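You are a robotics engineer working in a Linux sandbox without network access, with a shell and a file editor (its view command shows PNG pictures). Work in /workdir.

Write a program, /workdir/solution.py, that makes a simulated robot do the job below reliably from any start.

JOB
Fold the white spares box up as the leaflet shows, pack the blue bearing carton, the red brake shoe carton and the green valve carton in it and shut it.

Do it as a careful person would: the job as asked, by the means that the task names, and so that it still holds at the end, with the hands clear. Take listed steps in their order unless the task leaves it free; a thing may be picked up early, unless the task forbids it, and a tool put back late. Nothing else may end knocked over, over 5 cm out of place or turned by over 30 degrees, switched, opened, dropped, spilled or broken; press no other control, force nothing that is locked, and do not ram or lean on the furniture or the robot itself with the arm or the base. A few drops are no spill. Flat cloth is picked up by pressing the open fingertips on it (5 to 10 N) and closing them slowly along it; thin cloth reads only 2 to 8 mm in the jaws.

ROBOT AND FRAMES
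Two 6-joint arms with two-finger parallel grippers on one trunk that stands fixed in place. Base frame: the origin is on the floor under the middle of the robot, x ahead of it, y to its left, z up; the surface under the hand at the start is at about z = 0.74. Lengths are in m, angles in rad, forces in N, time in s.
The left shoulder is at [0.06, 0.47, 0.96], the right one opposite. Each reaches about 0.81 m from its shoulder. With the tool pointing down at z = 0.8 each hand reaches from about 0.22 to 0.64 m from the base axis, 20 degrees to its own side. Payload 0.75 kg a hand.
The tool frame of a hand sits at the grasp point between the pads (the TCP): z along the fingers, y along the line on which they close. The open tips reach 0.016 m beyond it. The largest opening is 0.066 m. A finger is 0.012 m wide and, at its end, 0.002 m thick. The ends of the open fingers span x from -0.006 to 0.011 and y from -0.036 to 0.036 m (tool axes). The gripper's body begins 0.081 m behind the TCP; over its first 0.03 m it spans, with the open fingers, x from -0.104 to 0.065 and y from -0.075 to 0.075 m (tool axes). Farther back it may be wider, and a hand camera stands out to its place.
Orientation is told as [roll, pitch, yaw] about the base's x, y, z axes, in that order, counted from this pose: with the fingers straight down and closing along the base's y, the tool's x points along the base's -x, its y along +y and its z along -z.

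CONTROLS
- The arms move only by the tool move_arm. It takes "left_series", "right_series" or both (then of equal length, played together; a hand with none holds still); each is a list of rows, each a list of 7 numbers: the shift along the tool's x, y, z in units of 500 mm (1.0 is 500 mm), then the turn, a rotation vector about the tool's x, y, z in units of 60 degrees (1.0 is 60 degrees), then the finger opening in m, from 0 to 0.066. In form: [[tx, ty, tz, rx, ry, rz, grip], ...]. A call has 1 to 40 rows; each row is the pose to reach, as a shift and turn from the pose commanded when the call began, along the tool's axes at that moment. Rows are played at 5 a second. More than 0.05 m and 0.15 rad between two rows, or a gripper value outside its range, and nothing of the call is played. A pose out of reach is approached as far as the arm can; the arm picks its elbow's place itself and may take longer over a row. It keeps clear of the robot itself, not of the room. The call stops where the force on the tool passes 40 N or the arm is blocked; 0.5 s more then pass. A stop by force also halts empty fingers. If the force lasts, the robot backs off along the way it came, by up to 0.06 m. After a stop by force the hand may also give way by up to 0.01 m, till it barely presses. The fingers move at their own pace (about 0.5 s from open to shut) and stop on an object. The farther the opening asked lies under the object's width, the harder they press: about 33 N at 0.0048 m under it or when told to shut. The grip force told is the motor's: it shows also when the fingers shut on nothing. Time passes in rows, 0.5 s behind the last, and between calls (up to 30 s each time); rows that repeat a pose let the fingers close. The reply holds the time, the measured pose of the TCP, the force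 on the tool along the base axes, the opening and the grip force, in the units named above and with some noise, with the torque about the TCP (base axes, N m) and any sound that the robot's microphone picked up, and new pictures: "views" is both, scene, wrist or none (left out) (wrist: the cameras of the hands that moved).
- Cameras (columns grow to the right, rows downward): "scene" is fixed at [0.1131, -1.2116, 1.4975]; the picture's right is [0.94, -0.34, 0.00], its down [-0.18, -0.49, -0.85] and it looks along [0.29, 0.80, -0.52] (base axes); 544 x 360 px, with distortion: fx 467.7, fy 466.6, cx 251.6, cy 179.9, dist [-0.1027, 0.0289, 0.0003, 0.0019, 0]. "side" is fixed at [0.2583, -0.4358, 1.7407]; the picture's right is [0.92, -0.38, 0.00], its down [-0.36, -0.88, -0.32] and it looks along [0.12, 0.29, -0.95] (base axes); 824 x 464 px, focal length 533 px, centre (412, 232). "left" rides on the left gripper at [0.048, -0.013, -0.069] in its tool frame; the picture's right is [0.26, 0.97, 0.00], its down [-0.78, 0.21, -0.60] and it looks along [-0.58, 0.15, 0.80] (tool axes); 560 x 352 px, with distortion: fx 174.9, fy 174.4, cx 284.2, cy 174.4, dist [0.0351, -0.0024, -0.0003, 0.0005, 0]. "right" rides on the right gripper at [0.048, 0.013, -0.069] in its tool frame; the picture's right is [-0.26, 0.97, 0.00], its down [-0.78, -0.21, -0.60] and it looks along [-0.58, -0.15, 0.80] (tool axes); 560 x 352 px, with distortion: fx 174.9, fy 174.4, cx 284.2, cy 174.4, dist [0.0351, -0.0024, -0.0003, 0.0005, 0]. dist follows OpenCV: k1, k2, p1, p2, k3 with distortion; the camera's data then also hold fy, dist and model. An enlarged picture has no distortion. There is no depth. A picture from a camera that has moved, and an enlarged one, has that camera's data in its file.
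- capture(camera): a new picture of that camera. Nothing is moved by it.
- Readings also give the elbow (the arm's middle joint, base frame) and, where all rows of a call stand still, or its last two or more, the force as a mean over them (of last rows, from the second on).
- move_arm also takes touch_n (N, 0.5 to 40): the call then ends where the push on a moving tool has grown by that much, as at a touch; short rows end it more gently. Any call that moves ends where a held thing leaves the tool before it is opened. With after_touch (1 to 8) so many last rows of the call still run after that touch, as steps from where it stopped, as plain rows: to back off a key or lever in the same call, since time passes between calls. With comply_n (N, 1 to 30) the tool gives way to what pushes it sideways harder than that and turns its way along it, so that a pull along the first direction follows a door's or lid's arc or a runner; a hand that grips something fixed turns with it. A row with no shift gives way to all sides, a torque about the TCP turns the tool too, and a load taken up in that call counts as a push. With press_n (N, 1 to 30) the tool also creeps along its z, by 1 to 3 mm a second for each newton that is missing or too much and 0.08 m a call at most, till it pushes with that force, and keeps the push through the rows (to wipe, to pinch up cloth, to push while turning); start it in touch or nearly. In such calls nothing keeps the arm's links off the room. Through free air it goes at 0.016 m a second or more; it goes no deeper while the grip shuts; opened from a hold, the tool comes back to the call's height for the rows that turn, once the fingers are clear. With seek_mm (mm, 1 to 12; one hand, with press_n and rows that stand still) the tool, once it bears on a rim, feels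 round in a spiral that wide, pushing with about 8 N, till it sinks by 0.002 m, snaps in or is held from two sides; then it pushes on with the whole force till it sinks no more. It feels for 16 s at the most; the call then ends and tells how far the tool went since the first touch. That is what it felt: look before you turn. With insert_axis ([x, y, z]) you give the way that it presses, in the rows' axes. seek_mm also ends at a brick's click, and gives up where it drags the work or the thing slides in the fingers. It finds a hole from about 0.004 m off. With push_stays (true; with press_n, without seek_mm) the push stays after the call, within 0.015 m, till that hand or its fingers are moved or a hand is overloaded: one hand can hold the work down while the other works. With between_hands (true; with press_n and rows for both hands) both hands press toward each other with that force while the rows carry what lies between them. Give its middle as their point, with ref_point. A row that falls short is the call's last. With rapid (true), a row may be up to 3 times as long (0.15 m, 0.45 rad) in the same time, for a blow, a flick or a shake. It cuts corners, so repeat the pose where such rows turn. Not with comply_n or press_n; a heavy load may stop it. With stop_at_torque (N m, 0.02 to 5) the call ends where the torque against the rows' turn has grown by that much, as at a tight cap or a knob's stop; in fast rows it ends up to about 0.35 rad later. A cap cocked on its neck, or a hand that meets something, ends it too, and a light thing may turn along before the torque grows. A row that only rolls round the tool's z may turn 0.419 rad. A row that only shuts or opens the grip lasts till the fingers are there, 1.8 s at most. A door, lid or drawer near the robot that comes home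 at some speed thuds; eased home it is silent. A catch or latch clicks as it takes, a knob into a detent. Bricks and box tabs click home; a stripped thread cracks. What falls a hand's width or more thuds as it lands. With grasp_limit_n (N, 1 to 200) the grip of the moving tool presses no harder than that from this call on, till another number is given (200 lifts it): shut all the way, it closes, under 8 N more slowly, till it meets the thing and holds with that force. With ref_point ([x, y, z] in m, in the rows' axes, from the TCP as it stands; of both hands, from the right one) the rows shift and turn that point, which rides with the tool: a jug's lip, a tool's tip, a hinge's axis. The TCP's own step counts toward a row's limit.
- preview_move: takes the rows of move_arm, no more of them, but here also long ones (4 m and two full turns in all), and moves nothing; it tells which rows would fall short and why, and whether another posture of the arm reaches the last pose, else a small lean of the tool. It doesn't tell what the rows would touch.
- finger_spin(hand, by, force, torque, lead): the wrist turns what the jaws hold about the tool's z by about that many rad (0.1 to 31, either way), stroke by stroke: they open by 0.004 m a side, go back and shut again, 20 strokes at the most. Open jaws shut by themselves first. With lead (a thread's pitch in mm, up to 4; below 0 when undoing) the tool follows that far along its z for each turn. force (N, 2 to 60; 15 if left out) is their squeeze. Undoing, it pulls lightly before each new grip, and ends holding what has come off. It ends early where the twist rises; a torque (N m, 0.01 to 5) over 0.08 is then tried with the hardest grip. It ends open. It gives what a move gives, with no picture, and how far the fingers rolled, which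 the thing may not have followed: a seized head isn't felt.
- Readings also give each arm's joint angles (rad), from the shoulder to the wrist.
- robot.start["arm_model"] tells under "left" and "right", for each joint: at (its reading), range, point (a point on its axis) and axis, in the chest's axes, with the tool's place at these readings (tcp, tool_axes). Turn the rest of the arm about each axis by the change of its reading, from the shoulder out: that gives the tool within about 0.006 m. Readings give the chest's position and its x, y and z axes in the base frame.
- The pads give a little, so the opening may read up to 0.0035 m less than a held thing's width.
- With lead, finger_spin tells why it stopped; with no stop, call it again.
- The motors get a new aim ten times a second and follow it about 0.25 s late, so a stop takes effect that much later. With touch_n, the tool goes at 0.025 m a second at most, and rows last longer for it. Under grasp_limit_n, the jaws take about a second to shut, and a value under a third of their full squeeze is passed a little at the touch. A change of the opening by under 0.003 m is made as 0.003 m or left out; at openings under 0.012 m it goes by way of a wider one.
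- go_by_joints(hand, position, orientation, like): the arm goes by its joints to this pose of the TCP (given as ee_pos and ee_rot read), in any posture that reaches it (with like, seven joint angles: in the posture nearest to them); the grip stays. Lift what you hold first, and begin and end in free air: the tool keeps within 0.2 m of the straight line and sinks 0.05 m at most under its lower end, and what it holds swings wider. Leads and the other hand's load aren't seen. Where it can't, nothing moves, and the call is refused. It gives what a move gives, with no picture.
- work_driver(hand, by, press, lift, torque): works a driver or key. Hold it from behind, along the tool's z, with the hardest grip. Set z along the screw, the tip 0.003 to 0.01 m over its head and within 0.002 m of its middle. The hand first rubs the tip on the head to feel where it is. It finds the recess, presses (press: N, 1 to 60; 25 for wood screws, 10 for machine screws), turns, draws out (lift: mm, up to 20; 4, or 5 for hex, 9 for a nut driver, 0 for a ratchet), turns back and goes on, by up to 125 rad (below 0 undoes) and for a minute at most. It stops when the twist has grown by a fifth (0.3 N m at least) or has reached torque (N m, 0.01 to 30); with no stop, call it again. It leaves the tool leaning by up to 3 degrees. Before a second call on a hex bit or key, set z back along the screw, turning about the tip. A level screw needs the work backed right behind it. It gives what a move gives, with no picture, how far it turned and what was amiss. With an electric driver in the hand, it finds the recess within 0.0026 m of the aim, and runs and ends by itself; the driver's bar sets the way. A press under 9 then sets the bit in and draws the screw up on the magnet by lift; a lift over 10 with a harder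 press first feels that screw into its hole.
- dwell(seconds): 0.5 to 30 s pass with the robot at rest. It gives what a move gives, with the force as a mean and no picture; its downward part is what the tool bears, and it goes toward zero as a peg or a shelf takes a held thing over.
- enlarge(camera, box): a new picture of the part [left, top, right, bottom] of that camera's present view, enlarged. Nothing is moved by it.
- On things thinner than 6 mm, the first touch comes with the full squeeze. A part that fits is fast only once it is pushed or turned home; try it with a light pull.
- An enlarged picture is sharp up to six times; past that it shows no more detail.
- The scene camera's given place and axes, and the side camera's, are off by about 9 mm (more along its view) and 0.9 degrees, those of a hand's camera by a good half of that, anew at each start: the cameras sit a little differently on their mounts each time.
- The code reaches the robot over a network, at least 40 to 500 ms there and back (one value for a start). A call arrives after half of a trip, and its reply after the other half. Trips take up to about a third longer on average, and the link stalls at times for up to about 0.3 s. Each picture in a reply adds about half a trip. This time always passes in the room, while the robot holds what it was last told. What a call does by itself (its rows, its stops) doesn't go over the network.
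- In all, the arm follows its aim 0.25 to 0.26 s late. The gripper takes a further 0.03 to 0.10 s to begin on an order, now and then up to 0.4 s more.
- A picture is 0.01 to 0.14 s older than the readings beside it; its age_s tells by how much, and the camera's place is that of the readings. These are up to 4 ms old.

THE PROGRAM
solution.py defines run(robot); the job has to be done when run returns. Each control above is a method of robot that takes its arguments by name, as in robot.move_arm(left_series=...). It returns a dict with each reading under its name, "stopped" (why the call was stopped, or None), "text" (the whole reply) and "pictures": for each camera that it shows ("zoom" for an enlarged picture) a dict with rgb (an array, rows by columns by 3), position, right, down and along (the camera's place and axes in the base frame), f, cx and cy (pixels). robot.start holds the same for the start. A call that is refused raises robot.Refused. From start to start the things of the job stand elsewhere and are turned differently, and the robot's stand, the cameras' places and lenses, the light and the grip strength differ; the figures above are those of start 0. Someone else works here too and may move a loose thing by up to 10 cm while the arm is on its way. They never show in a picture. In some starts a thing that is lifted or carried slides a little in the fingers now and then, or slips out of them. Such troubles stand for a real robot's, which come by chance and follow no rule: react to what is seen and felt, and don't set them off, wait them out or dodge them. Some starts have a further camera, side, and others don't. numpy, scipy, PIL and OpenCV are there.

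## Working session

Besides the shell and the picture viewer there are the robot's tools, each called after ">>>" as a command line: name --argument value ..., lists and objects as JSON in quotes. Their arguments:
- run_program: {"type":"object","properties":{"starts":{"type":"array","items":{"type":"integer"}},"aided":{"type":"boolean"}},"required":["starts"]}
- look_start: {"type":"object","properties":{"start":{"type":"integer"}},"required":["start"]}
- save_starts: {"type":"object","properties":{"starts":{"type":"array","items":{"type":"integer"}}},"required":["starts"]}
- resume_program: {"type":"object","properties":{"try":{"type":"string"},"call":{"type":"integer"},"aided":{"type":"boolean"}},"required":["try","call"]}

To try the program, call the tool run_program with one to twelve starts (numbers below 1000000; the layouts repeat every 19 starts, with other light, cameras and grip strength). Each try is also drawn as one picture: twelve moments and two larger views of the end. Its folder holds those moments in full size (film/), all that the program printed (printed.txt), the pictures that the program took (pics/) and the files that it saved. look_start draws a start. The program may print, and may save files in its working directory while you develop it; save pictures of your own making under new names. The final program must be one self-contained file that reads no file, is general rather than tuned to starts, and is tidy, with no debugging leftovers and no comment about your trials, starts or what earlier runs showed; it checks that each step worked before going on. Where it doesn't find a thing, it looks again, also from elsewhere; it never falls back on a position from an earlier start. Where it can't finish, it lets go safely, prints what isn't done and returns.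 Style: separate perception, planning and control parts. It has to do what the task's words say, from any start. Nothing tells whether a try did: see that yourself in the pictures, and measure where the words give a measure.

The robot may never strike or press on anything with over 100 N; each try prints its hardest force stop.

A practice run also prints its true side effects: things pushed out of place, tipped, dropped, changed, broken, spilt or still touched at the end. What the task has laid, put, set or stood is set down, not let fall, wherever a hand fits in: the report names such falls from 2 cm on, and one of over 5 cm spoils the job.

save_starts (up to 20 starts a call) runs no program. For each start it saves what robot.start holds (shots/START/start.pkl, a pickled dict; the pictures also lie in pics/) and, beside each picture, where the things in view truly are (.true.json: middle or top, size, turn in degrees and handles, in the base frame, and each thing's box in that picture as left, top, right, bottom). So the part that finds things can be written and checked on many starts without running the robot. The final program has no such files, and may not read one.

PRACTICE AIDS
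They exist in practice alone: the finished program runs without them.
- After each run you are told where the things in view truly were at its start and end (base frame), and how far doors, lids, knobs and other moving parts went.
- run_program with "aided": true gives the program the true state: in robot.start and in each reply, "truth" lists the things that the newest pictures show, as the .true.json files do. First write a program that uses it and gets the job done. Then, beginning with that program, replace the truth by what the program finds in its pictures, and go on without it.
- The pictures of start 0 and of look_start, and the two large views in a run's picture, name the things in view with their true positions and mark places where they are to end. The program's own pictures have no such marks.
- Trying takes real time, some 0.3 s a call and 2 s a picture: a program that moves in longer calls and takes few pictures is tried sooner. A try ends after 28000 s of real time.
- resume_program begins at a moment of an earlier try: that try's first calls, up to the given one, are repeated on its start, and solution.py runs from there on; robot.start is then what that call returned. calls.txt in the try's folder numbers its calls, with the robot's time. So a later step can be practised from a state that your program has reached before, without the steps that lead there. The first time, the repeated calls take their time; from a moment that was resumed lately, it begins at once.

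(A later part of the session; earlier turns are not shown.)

>>> run_program --starts '[200,201,202,203,204,205,206,207,208,209,210,211]' --aided true

```text
start 200: the program ran to its end; ended at 1269 s after 572 calls; force stops 1, the hardest at 41 N; side effects: spares lid is still touched; spares shoes was dropped, not set down; red brake shoe carton was let fall 7 cm into its place; picture: runs/058_start200/film.png
truly, at the start (base frame, m): white spares box middle [0.429, -0.116, 0.741], turned 162.0 degrees; blue bearing carton middle [0.37, 0.15, 0.749], turned 15.0 degrees; white spares box inside top [0.428, -0.118, 0.743], turned 162.0 degrees; red brake shoe carton middle [0.39, 0.242, 0.749], turned 164.0 degrees; green valve carton middle [0.52, 0.217, 0.749], turned 27.0 degrees; white spares box right side middle [0.307, -0.076, 0.741], turned to 0.0 degrees (shut 90.0, open 0.0); white spares box right back ear middle [0.273, -0.178, 0.741], turned to 0.0 degrees (shut 90.0, open 0.0); grey hip guide middle [0.335, 0.372, 0.781], turned -90.0 degrees; white spares box right front ear middle [0.341, 0.026, 0.741], turned to -0.0 degrees (shut 90.0, open 0.0); white spares box back wall middle [0.395, -0.219, 0.741], turned to -0.0 degrees (shut 90.0, open 0.0); white spares box right lid wing middle [0.25, -0.283, 0.741], turned to 0.0 degrees (shut 90.0, open 0.0); grey hip guide middle [0.48, 0.372, 0.781], turned -90.0 degrees; white spares box inner wall middle [0.481, 0.043, 0.741], turned to -0.0 degrees (shut 90.0, open 0.0); white spares box front wall middle [0.463, -0.013, 0.741], turned to -0.0 degrees (shut 90.0, open 0.0); white spares box wall top middle [0.472, 0.015, 0.741], turned to -0.0 degrees (shut 90.0, open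 0.0); white spares box lid middle [0.362, -0.317, 0.741], turned to 0.0 degrees (shut 90.0, open 0.0)
truly, at the end (base frame, m): white spares box middle [0.352, -0.284, 0.843], turned -121.0 degrees; blue bearing carton middle [0.32, -0.304, 0.8], turned -62.0 degrees; white spares box inside top [0.351, -0.283, 0.845], turned -121.0 degrees; red brake shoe carton middle [0.355, -0.246, 0.812], turned 118.0 degrees; green valve carton middle [0.331, -0.301, 0.857], turned -62.0 degrees; white spares box lid middle [0.318, -0.281, 1.043], turned to 24.0 degrees (shut 90.0, open 0.0); white spares box back wall middle [0.356, -0.296, 0.95], turned to 14.1 degrees (shut 90.0, open 0.0); white spares box left lid wing middle [0.352, -0.187, 1.043], turned to 87.0 degrees (shut 90.0, open 0.0); white spares box right lid wing middle [0.252, -0.355, 1.028], turned to 86.1 degrees (shut 90.0, open 0.0); white spares box lid flap middle [0.265, -0.255, 1.102], turned to 77.4 degrees (shut 90.0, open 0.0); white spares box left back ear middle [0.373, -0.219, 0.93], turned to 90.0 degrees (shut 90.0, open 0.0); white spares box right back ear middle [0.299, -0.344, 0.919], turned to 89.8 degrees (shut 90.0, open 0.0); white spares box left side middle [0.382, -0.183, 0.855], turned to 88.9 degrees (shut 90.0, open 0.0); white spares box right side middle [0.278, -0.358, 0.839], turned to 88.9 degrees (shut 90.0, open 0.0); white spares box inner wall middle [0.322, -0.259, 0.773], turned to 94.2 degrees (shut 90.0, open 0.0); grey hip guide middle [0.335, 0.372, 0.781], turned -90.0 degrees
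truly, parts that move: white spares box right side turns from 90 (shut) to 0 (open) degrees: 0 at the start, 0 to 144.1 on the way, 88.9 at the end; white spares box right back ear turns from 90 (shut) to 0 (open) degrees: 0 at the start, -17.9 to 154.2 on the way, 89.8 at the end; white spares box right front ear turns from 90 (shut) to 0 (open) degrees: -0 at the start, -17.6 to 152.9 on the way, 89.6 at the end; white spares box back wall turns from 90 (shut) to 0 (open) degrees: -0 at the start, -0.5 to 90.5 on the way, 14.1 at the end; white spares box right lid wing turns from 90 (shut) to 0 (open) degrees: 0 at the start, 0 to 145.7 on the way, 86.1 at the end; white spares box inner wall turns from 90 (shut) to 0 (open) degrees: -0 at the start, -0 to 136.6 on the way, 94.2 at the end; white spares box front wall turns from 90 (shut) to 0 (open) degrees: -0 at the start, -1.2 to 91.1 on the way, 89.5 at the end; white spares box wall top turns from 90 (shut) to 0 (open) degrees: -0 at the start, -0.5 to 87.4 on the way, 85.2 at the end

start 201: the program ran to its end; ended at 191 s after 110 calls; force stops 0; side effects: spares is still touched; picture: runs/058_start201/film.png
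truly, at the start (base frame, m): white spares box middle [0.388, -0.193, 0.741], turned -168.0 degrees; blue bearing carton middle [0.476, 0.068, 0.749], turned -160.0 degrees; white spares box inside top [0.389, -0.195, 0.743], turned -168.0 degrees; red brake shoe carton middle [0.321, 0.146, 0.749], turned -36.0 degrees; green valve carton middle [0.495, 0.155, 0.749], turned 14.0 degrees; grey hip guide middle [0.335, 0.272, 0.781], turned -90.0 degrees; white spares box front wall middle [0.365, -0.087, 0.741], turned to -0.0 degrees (shut 90.0, open 0.0); white spares box right side middle [0.263, -0.221, 0.741], turned to 0.0 degrees (shut 90.0, open 0.0); white spares box right front ear middle [0.24, -0.116, 0.741], turned to -0.0 degrees (shut 90.0, open 0.0); white spares box wall top middle [0.359, -0.058, 0.741], turned to -0.0 degrees (shut 90.0, open 0.0); white spares box inner wall middle [0.352, -0.03, 0.741], turned to -0.0 degrees (shut 90.0, open 0.0); grey hip guide middle [0.48, 0.272, 0.781], turned -90.0 degrees; white spares box back wall middle [0.411, -0.299, 0.741], turned to -0.0 degrees (shut 90.0, open 0.0); white spares box right back ear middle [0.286, -0.326, 0.741], turned to 0.0 degrees (shut 90.0, open 0.0); white spares box left side middle [0.513, -0.166, 0.741], turned to 0.0 degrees (shut 90.0, open 0.0); white spares box left front ear middle [0.49, -0.061, 0.741], turned to -0.0 degrees (shut 90.0, open 0.0)
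truly, at the end (base frame, m): white spares box middle [0.479, -0.458, 1.042], turned 158.0 degrees; blue bearing carton middle [0.476, 0.068, 0.749], turned -160.0 degrees; white spares box inside top [0.477, -0.459, 1.043], turned 158.0 degrees; red brake shoe carton middle [0.321, 0.146, 0.749], turned -36.0 degrees; green valve carton middle [0.495, 0.155, 0.749], turned 14.0 degrees; white spares box right side middle [0.417, -0.431, 0.937], turned to 33.2 degrees (shut 90.0, open 0.0); white spares box right back ear middle [0.369, -0.527, 0.941], turned to 0.2 degrees (shut 90.0, open 0.0); white spares box back wall middle [0.437, -0.557, 1.043], turned to -15.9 degrees (shut 90.0, open 0.0); white spares box right front ear middle [0.465, -0.335, 0.934], turned to 0.1 degrees (shut 90.0, open 0.0); white spares box front wall middle [0.527, -0.361, 1.039], turned to 0.2 degrees (shut 90.0, open 0.0); white spares box right lid wing middle [0.369, -0.641, 0.927], turned to 0.2 degrees (shut 90.0, open 0.0); white spares box wall top middle [0.541, -0.334, 1.038], turned to -0.1 degrees (shut 90.0, open 0.0); white spares box lid middle [0.417, -0.657, 1.033], turned to -1.8 degrees (shut 90.0, open 0.0); white spares box inner wall middle [0.554, -0.308, 1.037], turned to 0.1 degrees (shut 90.0, open 0.0); white spares box left side middle [0.531, -0.479, 1.158], turned to 0.2 degrees (shut 90.0, open 0.0); white spares box left back ear middle [0.483, -0.575, 1.161], turned to 0.2 degrees (shut 90.0, open 0.0)
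truly, parts that move: white spares box front wall turns from 90 (shut) to 0 (open) degrees: -0 at the start, -0 to 0.5 on the way, 0.2 at the end; white spares box right side turns from 90 (shut) to 0 (open) degrees: 0 at the start, 0 to 70.1 on the way, 33.2 at the end; white spares box right front ear turns from 90 (shut) to 0 (open) degrees: -0 at the start, -0 to 0.2 on the way, 0.1 at the end; white spares box wall top turns from 90 (shut) to 0 (open) degrees: -0 at the start, -0.1 to -0 on the way, -0.1 at the end; white spares box inner wall turns from 90 (shut) to 0 (open) degrees: -0 at the start, -0 to 0.1 on the way, 0.1 at the end; white spares box back wall turns from 90 (shut) to 0 (open) degrees: -0 at the start, -35.1 to 0.2 on the way, -15.9 at the end; white spares box right back ear turns from 90 (shut) to 0 (open) degrees: 0 at the start, 0 to 0.2 on the way, 0.2 at the end; white spares box left side turns from 90 (shut) to 0 (open) degrees: 0 at the start, 0 to 0.2 on the way, 0.2 at the end

start 202: the program ran to its end; ended at 1501 s after 666 calls; force stops 4, the hardest at 41 N; side effects: spares lid is still touched; spares shoes was dropped, not set down; spares valves was dropped, not set down; red brake shoe carton was let fall 6 cm into its place; picture: runs/058_start202/film.png
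truly, at the start (base frame, m): white spares box middle [0.399, -0.092, 0.741], turned -170.0 degrees; blue bearing carton middle [0.573, 0.081, 0.749], turned -76.0 degrees; white spares box inside top [0.399, -0.094, 0.743], turned -170.0 degrees; red brake shoe carton middle [0.368, 0.18, 0.749], turned -60.0 degrees; green valve carton middle [0.508, 0.16, 0.749], turned 95.0 degrees; white spares box right side middle [0.273, -0.114, 0.741], turned to 0.0 degrees (shut 90.0, open 0.0); white spares box right back ear middle [0.291, -0.22, 0.741], turned to 0.0 degrees (shut 90.0, open 0.0); white spares box back wall middle [0.417, -0.199, 0.741], turned to -0.0 degrees (shut 90.0, open 0.0); white spares box right front ear middle [0.254, -0.008, 0.741], turned to -0.0 degrees (shut 90.0, open 0.0); white spares box front wall middle [0.38, 0.014, 0.741], turned to -0.0 degrees (shut 90.0, open 0.0); white spares box right lid wing middle [0.32, -0.324, 0.741], turned to 0.0 degrees (shut 90.0, open 0.0); white spares box inner wall middle [0.37, 0.073, 0.741], turned to -0.0 degrees (shut 90.0, open 0.0); white spares box lid middle [0.435, -0.3, 0.741], turned to 0.0 degrees (shut 90.0, open 0.0); grey hip guide middle [0.335, 0.372, 0.781], turned -90.0 degrees; white spares box wall top middle [0.375, 0.044, 0.741], turned to -0.0 degrees (shut 90.0, open 0.0); white spares box left side middle [0.525, -0.07, 0.741], turned to 0.0 degrees (shut 90.0, open 0.0)
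truly, at the end (base frame, m): white spares box middle [0.349, -0.288, 0.839], turned -122.0 degrees; blue bearing carton middle [0.34, -0.239, 0.801], turned -70.0 degrees; red brake shoe carton middle [0.356, -0.249, 0.807], turned -71.0 degrees; green valve carton middle [0.327, -0.293, 0.794], turned 110.0 degrees; white spares box lid middle [0.313, -0.279, 1.04], turned to 22.5 degrees (shut 90.0, open 0.0); white spares box back wall middle [0.35, -0.296, 0.947], turned to 12.0 degrees (shut 90.0, open 0.0); white spares box left lid wing middle [0.348, -0.185, 1.038], turned to 86.3 degrees (shut 90.0, open 0.0); white spares box right lid wing middle [0.245, -0.352, 1.027], turned to 86.7 degrees (shut 90.0, open 0.0); white spares box lid flap middle [0.261, -0.251, 1.099], turned to 79.3 degrees (shut 90.0, open 0.0); white spares box left back ear middle [0.368, -0.22, 0.923], turned to 90.3 degrees (shut 90.0, open 0.0); white spares box right back ear middle [0.292, -0.343, 0.915], turned to 90.3 degrees (shut 90.0, open 0.0); white spares box left side middle [0.38, -0.188, 0.848], turned to 88.9 degrees (shut 90.0, open 0.0); white spares box right side middle [0.273, -0.361, 0.836], turned to 88.9 degrees (shut 90.0, open 0.0); white spares box inner wall middle [0.322, -0.266, 0.768], turned to 94.8 degrees (shut 90.0, open 0.0); grey hip guide middle [0.335, 0.372, 0.781], turned -90.0 degrees; white spares box front wall middle [0.322, -0.266, 0.76], turned to 89.5 degrees (shut 90.0, open 0.0)
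truly, parts that move: white spares box right side turns from 90 (shut) to 0 (open) degrees: 0 at the start, 0 to 140.4 on the way, 88.9 at the end; white spares box right back ear turns from 90 (shut) to 0 (open) degrees: 0 at the start, -11.9 to 154.7 on the way, 90.3 at the end; white spares box back wall turns from 90 (shut) to 0 (open) degrees: -0 at the start, -1.3 to 90.5 on the way, 12 at the end; white spares box right front ear turns from 90 (shut) to 0 (open) degrees: -0 at the start, -11.9 to 153.2 on the way, 89.6 at the end; white spares box front wall turns from 90 (shut) to 0 (open) degrees: -0 at the start, -3.4 to 90.6 on the way, 89.5 at the end; white spares box right lid wing turns from 90 (shut) to 0 (open) degrees: 0 at the start, 0 to 146.5 on the way, 86.7 at the end; white spares box inner wall turns from 90 (shut) to 0 (open) degrees: -0 at the start, -0 to 136.5 on the way, 94.8 at the end; white spares box lid turns from 90 (shut) to 0 (open) degrees: 0 at the start, -2.6 to 85.8 on the way, 22.5 at the end

start 203: the program ran to its end; ended at 2065 s after 990 calls; force stops 1, the hardest at 40 N; side effects: spares valves was dropped, not set down; red brake shoe carton was let fall 3 cm into its place; picture: runs/058_start203/film.png
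truly, at the start (base frame, m): white spares box middle [0.404, -0.007, 0.741], turned 157.0 degrees; blue bearing carton middle [0.299, 0.227, 0.749], turned -175.0 degrees; white spares box inside top [0.403, -0.009, 0.743], turned 157.0 degrees; red brake shoe carton middle [0.319, 0.3, 0.749], turned 17.0 degrees; green valve carton middle [0.569, 0.26, 0.749], turned -44.0 degrees; grey hip guide middle [0.335, 0.422, 0.781], turned -90.0 degrees; grey hip guide middle [0.48, 0.422, 0.781], turned -90.0 degrees; white spares box right side middle [0.286, 0.044, 0.741], turned to 0.0 degrees (shut 90.0, open 0.0); white spares box right front ear middle [0.329, 0.142, 0.741], turned to -0.0 degrees (shut 90.0, open 0.0); white spares box right back ear middle [0.244, -0.055, 0.741], turned to 0.0 degrees (shut 90.0, open 0.0); white spares box inner wall middle [0.47, 0.147, 0.741], turned to -0.0 degrees (shut 90.0, open 0.0); white spares box wall top middle [0.459, 0.12, 0.741], turned to -0.0 degrees (shut 90.0, open 0.0); white spares box back wall middle [0.361, -0.106, 0.741], turned to -0.0 degrees (shut 90.0, open 0.0); white spares box front wall middle [0.447, 0.092, 0.741], turned to -0.0 degrees (shut 90.0, open 0.0); orange knee pommel middle [0.587, 0.405, 0.782], turned -90.0 degrees; yellow foam cell middle [0.393, 0.495, 0.762], turned -88.0 degrees
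truly, at the end (base frame, m): white spares box middle [0.378, -0.09, 0.741], turned -168.0 degrees; blue bearing carton middle [0.341, -0.069, 0.752], turned 103.0 degrees; white spares box inside top [0.379, -0.091, 0.743], turned -168.0 degrees; red brake shoe carton middle [0.377, 0.018, 0.778], turned -67.0 degrees; green valve carton middle [0.366, -0.134, 0.752], turned -75.0 degrees; white spares box lid flap middle [0.425, -0.317, 0.885], turned to 86.4 degrees (shut 90.0, open 0.0); white spares box right lid wing middle [0.318, -0.281, 0.839], turned to 87.2 degrees (shut 90.0, open 0.0); white spares box lid middle [0.416, -0.27, 0.821], turned to -0.4 degrees (shut 90.0, open 0.0); white spares box left lid wing middle [0.51, -0.241, 0.839], turned to 86.1 degrees (shut 90.0, open 0.0); white spares box right back ear middle [0.323, -0.181, 0.768], turned to 89.4 degrees (shut 90.0, open 0.0); white spares box back wall middle [0.399, -0.19, 0.758], turned to 37.8 degrees (shut 90.0, open 0.0); white spares box left back ear middle [0.465, -0.152, 0.768], turned to 89.4 degrees (shut 90.0, open 0.0); white spares box right side middle [0.279, -0.11, 0.768], turned to 89.1 degrees (shut 90.0, open 0.0); white spares box left side middle [0.478, -0.069, 0.768], turned to 89.1 degrees (shut 90.0, open 0.0); white spares box wall top middle [0.362, -0.013, 0.795], turned to 86.1 degrees (shut 90.0, open 0.0); grey hip guide middle [0.335, 0.422, 0.781], turned -90.0 degrees
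truly, parts that move: white spares box right side turns from 90 (shut) to 0 (open) degrees: 0 at the start, 0 to 145.9 on the way, 89.1 at the end; white spares box right front ear turns from 90 (shut) to 0 (open) degrees: -0 at the start, -22.6 to 153.7 on the way, 89.6 at the end; white spares box right back ear turns from 90 (shut) to 0 (open) degrees: 0 at the start, -22.9 to 154.4 on the way, 89.4 at the end; white spares box inner wall turns from 90 (shut) to 0 (open) degrees: -0 at the start, -0 to 136.4 on the way, 93.1 at the end; white spares box wall top turns from 90 (shut) to 0 (open) degrees: -0 at the start, -1.1 to 87.3 on the way, 86.1 at the end; white spares box back wall turns from 90 (shut) to 0 (open) degrees: -0 at the start, -0.8 to 86.9 on the way, 37.8 at the end; white spares box front wall turns from 90 (shut) to 0 (open) degrees: -0 at the start, -2.4 to 90.8 on the way, 89.5 at the end; white spares box lid turns from 90 (shut) to 0 (open) degrees: -0 at the start, -0.5 to 4 on the way, -0.4 at the end

start 204: the program ran to its end; ended at 1363 s after 669 calls; force stops 3, the hardest at 47 N; side effects: spares bearings was dropped, not set down; blue bearing carton was let fall 5 cm into its place; picture: runs/058_start204/film.png
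truly, at the start (base frame, m): white spares box middle [0.412, -0.08, 0.741], turned -178.0 degrees; blue bearing carton middle [0.394, 0.205, 0.749], turned -106.0 degrees; white spares box inside top [0.412, -0.081, 0.743], turned -178.0 degrees; red brake shoe carton middle [0.492, 0.198, 0.749], turned 65.0 degrees; green valve carton middle [0.638, 0.104, 0.749], turned 80.0 degrees; white spares box right side middle [0.284, -0.083, 0.741], turned to 0.0 degrees (shut 90.0, open 0.0); white spares box right front ear middle [0.281, 0.024, 0.741], turned to -0.0 degrees (shut 90.0, open 0.0); white spares box front wall middle [0.409, 0.029, 0.741], turned to -0.0 degrees (shut 90.0, open 0.0); grey hip guide middle [0.335, 0.272, 0.781], turned -90.0 degrees; white spares box right back ear middle [0.287, -0.191, 0.741], turned to 0.0 degrees (shut 90.0, open 0.0); white spares box wall top middle [0.408, 0.058, 0.741], turned to -0.0 degrees (shut 90.0, open 0.0); white spares box back wall middle [0.415, -0.188, 0.741], turned to -0.0 degrees (shut 90.0, open 0.0); grey hip guide middle [0.48, 0.272, 0.781], turned -90.0 degrees; white spares box inner wall middle [0.407, 0.088, 0.741], turned to -0.0 degrees (shut 90.0, open 0.0); white spares box left side middle [0.54, -0.076, 0.741], turned to 0.0 degrees (shut 90.0, open 0.0); green foam cell middle [0.31, 0.345, 0.768], turned -88.0 degrees
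truly, at the end (base frame, m): white spares box middle [0.38, -0.084, 0.741], turned -168.0 degrees; blue bearing carton middle [0.34, -0.051, 0.752], turned -78.0 degrees; white spares box inside top [0.38, -0.086, 0.743], turned -168.0 degrees; red brake shoe carton middle [0.404, -0.045, 0.752], turned 102.0 degrees; green valve carton middle [0.358, -0.109, 0.752], turned 102.0 degrees; white spares box lid flap middle [0.392, -0.138, 0.936], turned to 62.9 degrees (shut 90.0, open 0.0); white spares box lid middle [0.401, -0.177, 0.858], turned to 52.4 degrees (shut 90.0, open 0.0); white spares box right lid wing middle [0.301, -0.178, 0.856], turned to 87.4 degrees (shut 90.0, open 0.0); white spares box left lid wing middle [0.492, -0.136, 0.856], turned to 86.8 degrees (shut 90.0, open 0.0); grey hip guide middle [0.335, 0.272, 0.781], turned -90.0 degrees; white spares box right back ear middle [0.326, -0.177, 0.769], turned to 88.8 degrees (shut 90.0, open 0.0); white spares box back wall middle [0.401, -0.18, 0.763], turned to 52.0 degrees (shut 90.0, open 0.0); green foam cell middle [0.31, 0.345, 0.768], turned -88.0 degrees; white spares box left back ear middle [0.468, -0.145, 0.769], turned to 88.8 degrees (shut 90.0, open 0.0); yellow foam cell middle [0.393, 0.345, 0.762], turned -88.0 degrees; white spares box right side middle [0.281, -0.106, 0.768], turned to 88.9 degrees (shut 90.0, open 0.0)
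truly, parts that move: white spares box right side turns from 90 (shut) to 0 (open) degrees: 0 at the start, 0 to 143.8 on the way, 88.9 at the end; white spares box right front ear turns from 90 (shut) to 0 (open) degrees: -0 at the start, -17 to 152.4 on the way, 89.6 at the end; white spares box front wall turns from 90 (shut) to 0 (open) degrees: -0 at the start, -1.5 to 90.6 on the way, 89.5 at the end; white spares box right back ear turns from 90 (shut) to 0 (open) degrees: 0 at the start, -17.3 to 154.2 on the way, 88.8 at the end; white spares box wall top turns from 90 (shut) to 0 (open) degrees: -0 at the start, -0.4 to 85.6 on the way, 80.6 at the end; white spares box back wall turns from 90 (shut) to 0 (open) degrees: -0 at the start, -0.4 to 90.5 on the way, 52 at the end; white spares box inner wall turns from 90 (shut) to 0 (open) degrees: -0 at the start, -0 to 137.3 on the way, 98.6 at the end; white spares box left side turns from 90 (shut) to 0 (open) degrees: 0 at the start, 0 to 144.7 on the way, 88.9 at the end

start 205: the program ran to its end; ended at 1480 s after 758 calls; force stops 3, the hardest at 41 N; side effects: spares shoes was dropped, not set down; spares bearings was dropped, not set down; blue bearing carton was let fall 5 cm into its place; red brake shoe carton was let fall 6 cm into its place; picture: runs/058_start205/film.png
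truly, at the start (base frame, m): white spares box middle [0.451, -0.132, 0.741], turned 174.0 degrees; blue bearing carton middle [0.444, 0.271, 0.749], turned 96.0 degrees; white spares box inside top [0.451, -0.134, 0.743], turned 174.0 degrees; red brake shoe carton middle [0.469, 0.134, 0.749], turned 119.0 degrees; green valve carton middle [0.58, 0.256, 0.749], turned -63.0 degrees; grey hip guide middle [0.385, 0.422, 0.781], turned -90.0 degrees; white spares box right side middle [0.323, -0.119, 0.741], turned to 0.0 degrees (shut 90.0, open 0.0); grey hip guide middle [0.53, 0.422, 0.781], turned -90.0 degrees; white spares box right back ear middle [0.313, -0.226, 0.741], turned to 0.0 degrees (shut 90.0, open 0.0); white spares box right front ear middle [0.334, -0.012, 0.741], turned to -0.0 degrees (shut 90.0, open 0.0); white spares box inner wall middle [0.468, 0.035, 0.741], turned to -0.0 degrees (shut 90.0, open 0.0); white spares box back wall middle [0.44, -0.24, 0.741], turned to -0.0 degrees (shut 90.0, open 0.0); white spares box front wall middle [0.462, -0.024, 0.741], turned to -0.0 degrees (shut 90.0, open 0.0); orange knee pommel middle [0.637, 0.405, 0.782], turned -90.0 degrees; white spares box wall top middle [0.465, 0.005, 0.741], turned to -0.0 degrees (shut 90.0, open 0.0); yellow foam cell middle [0.443, 0.495, 0.762], turned -88.0 degrees
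truly, at the end (base frame, m): white spares box middle [0.381, -0.042, 0.741], turned -171.0 degrees; blue bearing carton middle [0.361, -0.004, 0.752], turned 99.0 degrees; white spares box inside top [0.381, -0.044, 0.743], turned -171.0 degrees; red brake shoe carton middle [0.439, -0.032, 0.752], turned -80.0 degrees; green valve carton middle [0.366, -0.096, 0.752], turned -74.0 degrees; white spares box lid flap middle [0.408, -0.205, 0.929], turned to 84.1 degrees (shut 90.0, open 0.0); white spares box lid middle [0.405, -0.192, 0.849], turned to 20.0 degrees (shut 90.0, open 0.0); white spares box right lid wing middle [0.306, -0.191, 0.86], turned to 86.3 degrees (shut 90.0, open 0.0); white spares box left lid wing middle [0.503, -0.158, 0.86], turned to 77.2 degrees (shut 90.0, open 0.0); white spares box back wall middle [0.397, -0.141, 0.76], turned to 45.1 degrees (shut 90.0, open 0.0); white spares box right back ear middle [0.322, -0.132, 0.769], turned to 89.3 degrees (shut 90.0, open 0.0); grey hip guide middle [0.385, 0.422, 0.781], turned -90.0 degrees; white spares box left back ear middle [0.465, -0.108, 0.769], turned to 89.3 degrees (shut 90.0, open 0.0); white spares box right side middle [0.28, -0.059, 0.768], turned to 89.0 degrees (shut 90.0, open 0.0); green foam cell middle [0.36, 0.495, 0.768], turned -88.0 degrees; white spares box left side middle [0.481, -0.026, 0.768], turned to 88.9 degrees (shut 90.0, open 0.0)
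truly, parts that move: white spares box right side turns from 90 (shut) to 0 (open) degrees: 0 at the start, 0 to 142.6 on the way, 89 at the end; white spares box right back ear turns from 90 (shut) to 0 (open) degrees: 0 at the start, -13.9 to 154 on the way, 89.3 at the end; white spares box right front ear turns from 90 (shut) to 0 (open) degrees: -0 at the start, -13.7 to 152.5 on the way, 89.6 at the end; white spares box inner wall turns from 90 (shut) to 0 (open) degrees: -0 at the start, -0 to 137.7 on the way, 94.2 at the end; white spares box back wall turns from 90 (shut) to 0 (open) degrees: -0 at the start, -1 to 90.7 on the way, 45.1 at the end; white spares box front wall turns from 90 (shut) to 0 (open) degrees: -0 at the start, -4.2 to 90.6 on the way, 89.5 at the end; white spares box wall top turns from 90 (shut) to 0 (open) degrees: -0 at the start, -1 to 87.9 on the way, 85 at the end; white spares box right lid wing turns from 90 (shut) to 0 (open) degrees: 0 at the start, 0 to 146.2 on the way, 86.3 at the end

start 206: the program ran to its end; ended at 2095 s after 981 calls; force stops 1, the hardest at 40 N; side effects: spares valves was dropped, not set down; green valve carton was let fall 7 cm into its place; picture: runs/058_start206/film.png
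truly, at the start (base frame, m): white spares box middle [0.401, -0.106, 0.741], turned 169.0 degrees; blue bearing carton middle [0.616, 0.297, 0.749], turned -146.0 degrees; white spares box inside top [0.401, -0.108, 0.743], turned 169.0 degrees; red brake shoe carton middle [0.415, 0.164, 0.749], turned -63.0 degrees; green valve carton middle [0.437, 0.338, 0.749], turned -147.0 degrees; grey hip guide middle [0.335, 0.422, 0.781], turned -90.0 degrees; grey hip guide middle [0.48, 0.422, 0.781], turned -90.0 degrees; white spares box right side middle [0.275, -0.082, 0.741], turned to 0.0 degrees (shut 90.0, open 0.0); white spares box right back ear middle [0.255, -0.188, 0.741], turned to 0.0 degrees (shut 90.0, open 0.0); white spares box back wall middle [0.381, -0.213, 0.741], turned to -0.0 degrees (shut 90.0, open 0.0); white spares box right front ear middle [0.295, 0.023, 0.741], turned to -0.0 degrees (shut 90.0, open 0.0); white spares box front wall middle [0.421, 0.0, 0.741], turned to -0.0 degrees (shut 90.0, open 0.0); yellow foam cell middle [0.393, 0.495, 0.762], turned -88.0 degrees; green foam cell middle [0.31, 0.495, 0.768], turned -88.0 degrees; white spares box wall top middle [0.427, 0.03, 0.741], turned to -0.0 degrees (shut 90.0, open 0.0); orange knee pommel middle [0.587, 0.405, 0.782], turned -90.0 degrees
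truly, at the end (base frame, m): white spares box middle [0.37, -0.088, 0.741], turned -169.0 degrees; blue bearing carton middle [0.337, -0.065, 0.77], turned 101.0 degrees; white spares box inside top [0.37, -0.09, 0.743], turned -169.0 degrees; red brake shoe carton middle [0.399, -0.063, 0.752], turned -79.0 degrees; green valve carton middle [0.335, -0.059, 0.752], turned 116.0 degrees; white spares box lid flap middle [0.417, -0.324, 0.878], turned to 84.9 degrees (shut 90.0, open 0.0); white spares box right lid wing middle [0.309, -0.283, 0.834], turned to 86.6 degrees (shut 90.0, open 0.0); white spares box lid middle [0.407, -0.273, 0.816], turned to -0.9 degrees (shut 90.0, open 0.0); white spares box left lid wing middle [0.502, -0.245, 0.834], turned to 86.0 degrees (shut 90.0, open 0.0); white spares box right back ear middle [0.314, -0.18, 0.769], turned to 89.3 degrees (shut 90.0, open 0.0); white spares box back wall middle [0.39, -0.19, 0.757], turned to 35.4 degrees (shut 90.0, open 0.0); white spares box left back ear middle [0.456, -0.151, 0.768], turned to 89.3 degrees (shut 90.0, open 0.0); white spares box right side middle [0.27, -0.108, 0.768], turned to 89.0 degrees (shut 90.0, open 0.0); white spares box left side middle [0.47, -0.069, 0.768], turned to 89.8 degrees (shut 90.0, open 0.0); white spares box wall top middle [0.355, -0.011, 0.795], turned to 84.6 degrees (shut 90.0, open 0.0); grey hip guide middle [0.335, 0.422, 0.781], turned -90.0 degrees
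truly, parts that move: white spares box right side turns from 90 (shut) to 0 (open) degrees: 0 at the start, 0 to 145.1 on the way, 89 at the end; white spares box right back ear turns from 90 (shut) to 0 (open) degrees: 0 at the start, -20.6 to 153.9 on the way, 89.3 at the end; white spares box back wall turns from 90 (shut) to 0 (open) degrees: -0 at the start, -0.8 to 85.9 on the way, 35.4 at the end; white spares box right front ear turns from 90 (shut) to 0 (open) degrees: -0 at the start, -20.4 to 153.4 on the way, 89.6 at the end; white spares box front wall turns from 90 (shut) to 0 (open) degrees: -0 at the start, -2.4 to 90.7 on the way, 89.5 at the end; white spares box wall top turns from 90 (shut) to 0 (open) degrees: -0 at the start, -0.3 to 86.6 on the way, 84.6 at the end; white spares box right lid wing turns from 90 (shut) to 0 (open) degrees: 0 at the start, 0 to 146.2 on the way, 86.6 at the end; white spares box lid turns from 90 (shut) to 0 (open) degrees: -0 at the start, -0.9 to 5.9 on the way, -0.9 at the end

start 207: the program ran to its end; ended at 1772 s after 936 calls; force stops 1, the hardest at 40 N; side effects: spares valves was dropped, not set down; green valve carton was let fall 7 cm into its place; picture: runs/058_start207/film.png
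truly, at the start (base frame, m): white spares box middle [0.455, -0.188, 0.741], turned -178.0 degrees; blue bearing carton middle [0.502, 0.142, 0.749], turned -167.0 degrees; white spares box inside top [0.455, -0.19, 0.743], turned -178.0 degrees; red brake shoe carton middle [0.394, 0.109, 0.749], turned -108.0 degrees; green valve carton middle [0.281, 0.011, 0.749], turned 119.0 degrees; white spares box right side middle [0.327, -0.193, 0.741], turned to 0.0 degrees (shut 90.0, open 0.0); white spares box right back ear middle [0.331, -0.3, 0.741], turned to 0.0 degrees (shut 90.0, open 0.0); white spares box right front ear middle [0.323, -0.085, 0.741], turned to -0.0 degrees (shut 90.0, open 0.0); grey hip guide middle [0.335, 0.272, 0.781], turned -90.0 degrees; white spares box back wall middle [0.458, -0.297, 0.741], turned to -0.0 degrees (shut 90.0, open 0.0); white spares box front wall middle [0.451, -0.08, 0.741], turned to -0.0 degrees (shut 90.0, open 0.0); white spares box wall top middle [0.45, -0.05, 0.741], turned to -0.0 degrees (shut 90.0, open 0.0); white spares box inner wall middle [0.449, -0.021, 0.741], turned to -0.0 degrees (shut 90.0, open 0.0); grey hip guide middle [0.48, 0.272, 0.781], turned -90.0 degrees; white spares box right lid wing middle [0.345, -0.407, 0.741], turned to 0.0 degrees (shut 90.0, open 0.0); white spares box left side middle [0.583, -0.184, 0.741], turned to 0.0 degrees (shut 90.0, open 0.0)
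truly, at the end (base frame, m): white spares box middle [0.382, -0.082, 0.741], turned -169.0 degrees; blue bearing carton middle [0.345, -0.061, 0.765], turned 101.0 degrees; white spares box inside top [0.383, -0.084, 0.743], turned -169.0 degrees; red brake shoe carton middle [0.41, -0.056, 0.752], turned -80.0 degrees; green valve carton middle [0.369, -0.132, 0.752], turned 100.0 degrees; grey hip guide middle [0.335, 0.272, 0.781], turned -90.0 degrees; white spares box back wall middle [0.398, -0.163, 0.768], turned to 88.2 degrees (shut 90.0, open 0.0); white spares box lid middle [0.384, -0.089, 0.792], turned to 93.8 degrees (shut 90.0, open 0.0); white spares box right back ear middle [0.327, -0.173, 0.768], turned to 89.5 degrees (shut 90.0, open 0.0); green foam cell middle [0.31, 0.345, 0.768], turned -88.0 degrees; white spares box left back ear middle [0.469, -0.145, 0.768], turned to 89.9 degrees (shut 90.0, open 0.0); yellow foam cell middle [0.393, 0.345, 0.762], turned -88.0 degrees; white spares box right lid wing middle [0.287, -0.105, 0.771], turned to 88.0 degrees (shut 90.0, open 0.0); white spares box right side middle [0.283, -0.102, 0.768], turned to 89.6 degrees (shut 90.0, open 0.0); grey hip guide middle [0.48, 0.272, 0.781], turned -90.0 degrees; white spares box left lid wing middle [0.479, -0.068, 0.771], turned to 88.0 degrees (shut 90.0, open 0.0)
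truly, parts that move: white spares box right side turns from 90 (shut) to 0 (open) degrees: 0 at the start, 0 to 141.8 on the way, 89.6 at the end; white spares box right back ear turns from 90 (shut) to 0 (open) degrees: 0 at the start, -12.1 to 153.4 on the way, 89.5 at the end; white spares box right front ear turns from 90 (shut) to 0 (open) degrees: -0 at the start, -12 to 153 on the way, 89.6 at the end; white spares box back wall turns from 90 (shut) to 0 (open) degrees: -0 at the start, -0.3 to 90.5 on the way, 88.2 at the end; white spares box front wall turns from 90 (shut) to 0 (open) degrees: -0 at the start, -1.2 to 90.8 on the way, 89.5 at the end; white spares box wall top turns from 90 (shut) to 0 (open) degrees: -0 at the start, -0.2 to 85.8 on the way, 83.7 at the end; white spares box inner wall turns from 90 (shut) to 0 (open) degrees: -0 at the start, -0 to 136.7 on the way, 95.5 at the end; white spares box right lid wing turns from 90 (shut) to 0 (open) degrees: 0 at the start, 0 to 145.7 on the way, 88 at the end

start 208: the program ran to its end; ended at 1691 s after 973 calls; force stops 3, the hardest at 48 N; side effects: spares valves was dropped, not set down; spares shoes was dropped, not set down; blue bearing carton was let fall 3 cm into its place; red brake shoe carton was let fall 7 cm into its place; green valve carton was let fall 7 cm into its place; picture: runs/058_start208/film.png
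truly, at the start (base frame, m): white spares box middle [0.452, -0.117, 0.741], turned -175.0 degrees; blue bearing carton middle [0.409, 0.3, 0.749], turned -103.0 degrees; white spares box inside top [0.452, -0.119, 0.743], turned -175.0 degrees; red brake shoe carton middle [0.433, 0.146, 0.749], turned -33.0 degrees; green valve carton middle [0.6, 0.219, 0.749], turned 132.0 degrees; white spares box right side middle [0.324, -0.127, 0.741], turned to 0.0 degrees (shut 90.0, open 0.0); white spares box right front ear middle [0.316, -0.02, 0.741], turned to -0.0 degrees (shut 90.0, open 0.0); white spares box right back ear middle [0.333, -0.234, 0.741], turned to 0.0 degrees (shut 90.0, open 0.0); white spares box front wall middle [0.444, -0.009, 0.741], turned to -0.0 degrees (shut 90.0, open 0.0); white spares box back wall middle [0.461, -0.225, 0.741], turned to -0.0 degrees (shut 90.0, open 0.0); white spares box wall top middle [0.441, 0.021, 0.741], turned to -0.0 degrees (shut 90.0, open 0.0); white spares box inner wall middle [0.439, 0.05, 0.741], turned to -0.0 degrees (shut 90.0, open 0.0); white spares box right lid wing middle [0.352, -0.34, 0.741], turned to 0.0 degrees (shut 90.0, open 0.0); white spares box left side middle [0.58, -0.107, 0.741], turned to 0.0 degrees (shut 90.0, open 0.0); white spares box lid middle [0.469, -0.328, 0.741], turned to 0.0 degrees (shut 90.0, open 0.0); white spares box left front ear middle [0.571, 0.0, 0.741], turned to -0.0 degrees (shut 90.0, open 0.0)
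truly, at the end (base frame, m): white spares box middle [0.379, -0.08, 0.741], turned -169.0 degrees; blue bearing carton middle [0.358, -0.024, 0.773], turned 43.0 degrees; white spares box inside top [0.379, -0.082, 0.743], turned -169.0 degrees; red brake shoe carton middle [0.374, 0.073, 0.749], turned 130.0 degrees; green valve carton middle [0.387, -0.092, 0.752], turned 103.0 degrees; white spares box lid flap middle [0.422, -0.315, 0.88], turned to 84.0 degrees (shut 90.0, open 0.0); white spares box right lid wing middle [0.314, -0.274, 0.835], turned to 85.7 degrees (shut 90.0, open 0.0); white spares box lid middle [0.413, -0.264, 0.817], turned to -0.7 degrees (shut 90.0, open 0.0); white spares box left lid wing middle [0.508, -0.238, 0.835], turned to 85.7 degrees (shut 90.0, open 0.0); white spares box right back ear middle [0.322, -0.171, 0.769], turned to 88.8 degrees (shut 90.0, open 0.0); white spares box back wall middle [0.398, -0.182, 0.757], turned to 35.9 degrees (shut 90.0, open 0.0); white spares box left back ear middle [0.464, -0.144, 0.769], turned to 89.3 degrees (shut 90.0, open 0.0); white spares box right side middle [0.278, -0.099, 0.768], turned to 88.9 degrees (shut 90.0, open 0.0); white spares box left side middle [0.479, -0.062, 0.768], turned to 88.9 degrees (shut 90.0, open 0.0); grey hip guide middle [0.385, 0.372, 0.781], turned -90.0 degrees; white spares box wall top middle [0.364, -0.003, 0.795], turned to 82.5 degrees (shut 90.0, open 0.0)
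truly, parts that move: white spares box right side turns from 90 (shut) to 0 (open) degrees: 0 at the start, 0 to 143 on the way, 88.9 at the end; white spares box right front ear turns from 90 (shut) to 0 (open) degrees: -0 at the start, -14.3 to 153 on the way, 89.6 at the end; white spares box right back ear turns from 90 (shut) to 0 (open) degrees: 0 at the start, -14.5 to 153 on the way, 88.8 at the end; white spares box front wall turns from 90 (shut) to 0 (open) degrees: -0 at the start, -0.9 to 91 on the way, 89.5 at the end; white spares box back wall turns from 90 (shut) to 0 (open) degrees: -0 at the start, -0.5 to 85.4 on the way, 35.9 at the end; white spares box wall top turns from 90 (shut) to 0 (open) degrees: -0 at the start, -1.8 to 83.8 on the way, 82.5 at the end; white spares box inner wall turns from 90 (shut) to 0 (open) degrees: -0 at the start, -0 to 137.1 on the way, 96.7 at the end; white spares box right lid wing turns from 90 (shut) to 0 (open) degrees: 0 at the start, 0 to 144.9 on the way, 85.7 at the end

start 209: the program ran to its end; ended at 1179 s after 569 calls; force stops 0; side effects: none; picture: runs/058_start209/film.png
truly, at the start (base frame, m): white spares box middle [0.474, -0.168, 0.741], turned 163.0 degrees; blue bearing carton middle [0.361, 0.139, 0.749], turned 21.0 degrees; white spares box inside top [0.474, -0.17, 0.743], turned 163.0 degrees; red brake shoe carton middle [0.565, 0.133, 0.749], turned 143.0 degrees; green valve carton middle [0.342, 0.055, 0.749], turned 156.0 degrees; white spares box right side middle [0.352, -0.13, 0.741], turned to 0.0 degrees (shut 90.0, open 0.0); white spares box right back ear middle [0.32, -0.233, 0.741], turned to 0.0 degrees (shut 90.0, open 0.0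); white spares box back wall middle [0.442, -0.271, 0.741], turned to -0.0 degrees (shut 90.0, open 0.0); grey hip guide middle [0.385, 0.272, 0.781], turned -90.0 degrees; white spares box right front ear middle [0.383, -0.027, 0.741], turned to -0.0 degrees (shut 90.0, open 0.0); white spares box front wall middle [0.506, -0.064, 0.741], turned to -0.0 degrees (shut 90.0, open 0.0); white spares box right lid wing middle [0.299, -0.338, 0.741], turned to 0.0 degrees (shut 90.0, open 0.0); white spares box lid middle [0.412, -0.37, 0.741], turned to 0.0 degrees (shut 90.0, open 0.0); white spares box wall top middle [0.515, -0.036, 0.741], turned to -0.0 degrees (shut 90.0, open 0.0); green foam cell middle [0.36, 0.345, 0.768], turned -88.0 degrees; grey hip guide middle [0.53, 0.272, 0.781], turned -90.0 degrees
truly, at the end (base frame, m): white spares box middle [0.384, -0.084, 0.741], turned -169.0 degrees; blue bearing carton middle [0.347, -0.064, 0.752], turned -79.0 degrees; white spares box inside top [0.384, -0.086, 0.743], turned -169.0 degrees; red brake shoe carton middle [0.413, -0.064, 0.752], turned 101.0 degrees; green valve carton middle [0.369, -0.129, 0.752], turned 101.0 degrees; white spares box back wall middle [0.4, -0.166, 0.768], turned to 87.8 degrees (shut 90.0, open 0.0); white spares box lid middle [0.385, -0.091, 0.791], turned to 94.6 degrees (shut 90.0, open 0.0); grey hip guide middle [0.385, 0.272, 0.781], turned -90.0 degrees; white spares box right back ear middle [0.328, -0.175, 0.768], turned to 89.6 degrees (shut 90.0, open 0.0); green foam cell middle [0.36, 0.345, 0.768], turned -88.0 degrees; white spares box left back ear middle [0.47, -0.148, 0.768], turned to 89.6 degrees (shut 90.0, open 0.0); white spares box right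 lid wing middle [0.289, -0.108, 0.771], turned to 88.1 degrees (shut 90.0, open 0.0); white spares box right side middle [0.284, -0.104, 0.768], turned to 89.7 degrees (shut 90.0, open 0.0); yellow foam cell middle [0.443, 0.345, 0.762], turned -88.0 degrees; white spares box left lid wing middle [0.481, -0.07, 0.771], turned to 88.1 degrees (shut 90.0, open 0.0); white spares box wall top middle [0.369, -0.007, 0.795], turned to 84.4 degrees (shut 90.0, open 0.0)
truly, parts that move: white spares box right side turns from 90 (shut) to 0 (open) degrees: 0 at the start, 0 to 144.6 on the way, 89.7 at the end; white spares box right back ear turns from 90 (shut) to 0 (open) degrees: 0 at the start, -19.4 to 154.3 on the way, 89.6 at the end; white spares box back wall turns from 90 (shut) to 0 (open) degrees: -0 at the start, -0.5 to 90.5 on the way, 87.8 at the end; white spares box right front ear turns from 90 (shut) to 0 (open) degrees: -0 at the start, -19.1 to 152.7 on the way, 89.6 at the end; white spares box front wall turns from 90 (shut) to 0 (open) degrees: -0 at the start, -1.5 to 90.6 on the way, 89.5 at the end; white spares box right lid wing turns from 90 (shut) to 0 (open) degrees: 0 at the start, 0 to 145.9 on the way, 88.1 at the end; white spares box lid turns from 90 (shut) to 0 (open) degrees: 0 at the start, -0.2 to 94.7 on the way, 94.6 at the end; white spares box wall top turns from 90 (shut) to 0 (open) degrees: -0 at the start, -0.4 to 86.1 on the way, 84.4 at the end

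start 210: the program ran to its end; ended at 2063 s after 1053 calls; force stops 0; side effects: spares shoes was dropped, not set down; spares bearings was dropped, not set down; blue bearing carton was let fall 6 cm into its place; red brake shoe carton was let fall 7 cm into its place; picture: runs/058_start210/film.png
truly, at the start (base frame, m): white spares box middle [0.399, -0.121, 0.741], turned 173.0 degrees; blue bearing carton middle [0.57, 0.213, 0.749], turned -126.0 degrees; white spares box inside top [0.399, -0.123, 0.743], turned 173.0 degrees; red brake shoe carton middle [0.559, 0.107, 0.749], turned -120.0 degrees; green valve carton middle [0.418, 0.196, 0.749], turned -174.0 degrees; grey hip guide middle [0.335, 0.322, 0.781], turned -90.0 degrees; white spares box right side middle [0.272, -0.105, 0.741], turned to 0.0 degrees (shut 90.0, open 0.0); white spares box right front ear middle [0.286, 0.002, 0.741], turned to -0.0 degrees (shut 90.0, open 0.0); white spares box right back ear middle [0.258, -0.211, 0.741], turned to 0.0 degrees (shut 90.0, open 0.0); white spares box front wall middle [0.413, -0.014, 0.741], turned to -0.0 degrees (shut 90.0, open 0.0); grey hip guide middle [0.48, 0.322, 0.781], turned -90.0 degrees; white spares box inner wall middle [0.421, 0.045, 0.741], turned to -0.0 degrees (shut 90.0, open 0.0); white spares box back wall middle [0.385, -0.229, 0.741], turned to -0.0 degrees (shut 90.0, open 0.0); white spares box wall top middle [0.417, 0.016, 0.741], turned to -0.0 degrees (shut 90.0, open 0.0); green foam cell middle [0.31, 0.395, 0.768], turned -88.0 degrees; yellow foam cell middle [0.393, 0.395, 0.762], turned -88.0 degrees
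truly, at the end (base frame, m): white spares box middle [0.383, -0.088, 0.741], turned -169.0 degrees; blue bearing carton middle [0.412, 0.071, 0.749], turned 88.0 degrees; white spares box inside top [0.383, -0.09, 0.743], turned -169.0 degrees; red brake shoe carton middle [0.421, -0.047, 0.752], turned -78.0 degrees; green valve carton middle [0.367, -0.133, 0.752], turned 101.0 degrees; white spares box lid flap middle [0.428, -0.32, 0.882], turned to 86.1 degrees (shut 90.0, open 0.0); white spares box right lid wing middle [0.32, -0.281, 0.837], turned to 85.8 degrees (shut 90.0, open 0.0); white spares box lid middle [0.418, -0.271, 0.818], turned to -0.7 degrees (shut 90.0, open 0.0); white spares box left lid wing middle [0.513, -0.243, 0.837], turned to 87.0 degrees (shut 90.0, open 0.0); white spares box right back ear middle [0.327, -0.179, 0.768], turned to 89.3 degrees (shut 90.0, open 0.0); white spares box back wall middle [0.402, -0.189, 0.757], turned to 36.8 degrees (shut 90.0, open 0.0); white spares box left back ear middle [0.469, -0.151, 0.768], turned to 89.4 degrees (shut 90.0, open 0.0); grey hip guide middle [0.335, 0.322, 0.781], turned -90.0 degrees; white spares box right side middle [0.283, -0.108, 0.768], turned to 89.1 degrees (shut 90.0, open 0.0); white spares box left side middle [0.483, -0.069, 0.768], turned to 89.0 degrees (shut 90.0, open 0.0); white spares box wall top middle [0.368, -0.011, 0.795], turned to 86.8 degrees (shut 90.0, open 0.0)
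truly, parts that move: white spares box right side turns from 90 (shut) to 0 (open) degrees: 0 at the start, 0 to 142.8 on the way, 89.1 at the end; white spares box right front ear turns from 90 (shut) to 0 (open) degrees: -0 at the start, -13.9 to 153.8 on the way, 89.6 at the end; white spares box right back ear turns from 90 (shut) to 0 (open) degrees: 0 at the start, -14.1 to 153.4 on the way, 89.3 at the end; white spares box front wall turns from 90 (shut) to 0 (open) degrees: -0 at the start, -1.8 to 90.5 on the way, 89.5 at the end; white spares box inner wall turns from 90 (shut) to 0 (open) degrees: -0 at the start, -0 to 136.1 on the way, 92.4 at the end; white spares box back wall turns from 90 (shut) to 0 (open) degrees: -0 at the start, -0.4 to 87.7 on the way, 36.8 at the end; white spares box wall top turns from 90 (shut) to 0 (open) degrees: -0 at the start, -1.2 to 88 on the way, 86.8 at the end; white spares box right lid wing turns from 90 (shut) to 0 (open) degrees: 0 at the start, 0 to 144.8 on the way, 85.8 at the end

start 211: the program ran to its end; ended at 1494 s after 812 calls; force stops 2, the hardest at 40 N; side effects: spares valves was dropped, not set down; green valve carton was let fall 6 cm into its place; picture: runs/058_start211/film.png
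truly, at the start (base frame, m): white spares box middle [0.447, -0.09, 0.741], turned -178.0 degrees; blue bearing carton middle [0.384, 0.256, 0.749], turned 119.0 degrees; white spares box inside top [0.447, -0.092, 0.743], turned -178.0 degrees; red brake shoe carton middle [0.655, 0.27, 0.749], turned -70.0 degrees; green valve carton middle [0.486, 0.228, 0.749], turned -70.0 degrees; white spares box right side middle [0.319, -0.095, 0.741], turned to 0.0 degrees (shut 90.0, open 0.0); white spares box right front ear middle [0.315, 0.012, 0.741], turned to -0.0 degrees (shut 90.0, open 0.0); grey hip guide middle [0.335, 0.372, 0.781], turned -90.0 degrees; white spares box right back ear middle [0.323, -0.203, 0.741], turned to 0.0 degrees (shut 90.0, open 0.0); white spares box front wall middle [0.443, 0.018, 0.741], turned to -0.0 degrees (shut 90.0, open 0.0); white spares box back wall middle [0.451, -0.199, 0.741], turned to -0.0 degrees (shut 90.0, open 0.0); white spares box wall top middle [0.441, 0.048, 0.741], turned to -0.0 degrees (shut 90.0, open 0.0); grey hip guide middle [0.48, 0.372, 0.781], turned -90.0 degrees; white spares box inner wall middle [0.44, 0.077, 0.741], turned to -0.0 degrees (shut 90.0, open 0.0); green foam cell middle [0.31, 0.445, 0.768], turned -88.0 degrees; white spares box right lid wing middle [0.338, -0.309, 0.741], turned to 0.0 degrees (shut 90.0, open 0.0)
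truly, at the end (base frame, m): white spares box middle [0.343, 0.189, 0.741], turned -153.0 degrees; blue bearing carton middle [0.301, 0.199, 0.752], turned 116.0 degrees; white spares box inside top [0.344, 0.187, 0.743], turned -153.0 degrees; red brake shoe carton middle [0.369, 0.221, 0.77], turned -64.0 degrees; green valve carton middle [0.35, 0.224, 0.752], turned -64.0 degrees; white spares box wall top middle [0.307, 0.259, 0.795], turned to 84.3 degrees (shut 90.0, open 0.0); grey hip guide middle [0.335, 0.372, 0.781], turned -90.0 degrees; white spares box front wall middle [0.306, 0.262, 0.768], turned to 89.5 degrees (shut 90.0, open 0.0); white spares box inner wall middle [0.309, 0.256, 0.769], turned to 94.9 degrees (shut 90.0, open 0.0); white spares box left front ear middle [0.372, 0.292, 0.769], turned to 89.6 degrees (shut 90.0, open 0.0); white spares box right front ear middle [0.243, 0.226, 0.769], turned to 89.6 degrees (shut 90.0, open 0.0); white spares box left side middle [0.434, 0.235, 0.768], turned to 88.9 degrees (shut 90.0, open 0.0); green foam cell middle [0.31, 0.445, 0.768], turned -88.0 degrees; white spares box lid flap middle [0.451, -0.023, 0.881], turned to 84.7 degrees (shut 90.0, open 0.0); white spares box right side middle [0.252, 0.143, 0.768], turned to 88.9 degrees (shut 90.0, open 0.0); grey hip guide middle [0.48, 0.372, 0.781], turned -90.0 degrees
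truly, parts that move: white spares box right side turns from 90 (shut) to 0 (open) degrees: 0 at the start, 0 to 142.7 on the way, 88.9 at the end; white spares box right front ear turns from 90 (shut) to 0 (open) degrees: -0 at the start, -13.9 to 153.7 on the way, 89.6 at the end; white spares box right back ear turns from 90 (shut) to 0 (open) degrees: 0 at the start, -14.1 to 153.4 on the way, 89 at the end; white spares box front wall turns from 90 (shut) to 0 (open) degrees: -0 at the start, -2.1 to 90.7 on the way, 89.5 at the end; white spares box back wall turns from 90 (shut) to 0 (open) degrees: -0 at the start, -0.5 to 86.5 on the way, 36.5 at the end; white spares box wall top turns from 90 (shut) to 0 (open) degrees: -0 at the start, -0.4 to 85.2 on the way, 84.3 at the end; white spares box inner wall turns from 90 (shut) to 0 (open) degrees: -0 at the start, -0 to 137.6 on the way, 94.9 at the end; white spares box right lid wing turns from 90 (shut) to 0 (open) degrees: 0 at the start, 0 to 145.4 on the way, 86 at the end
```

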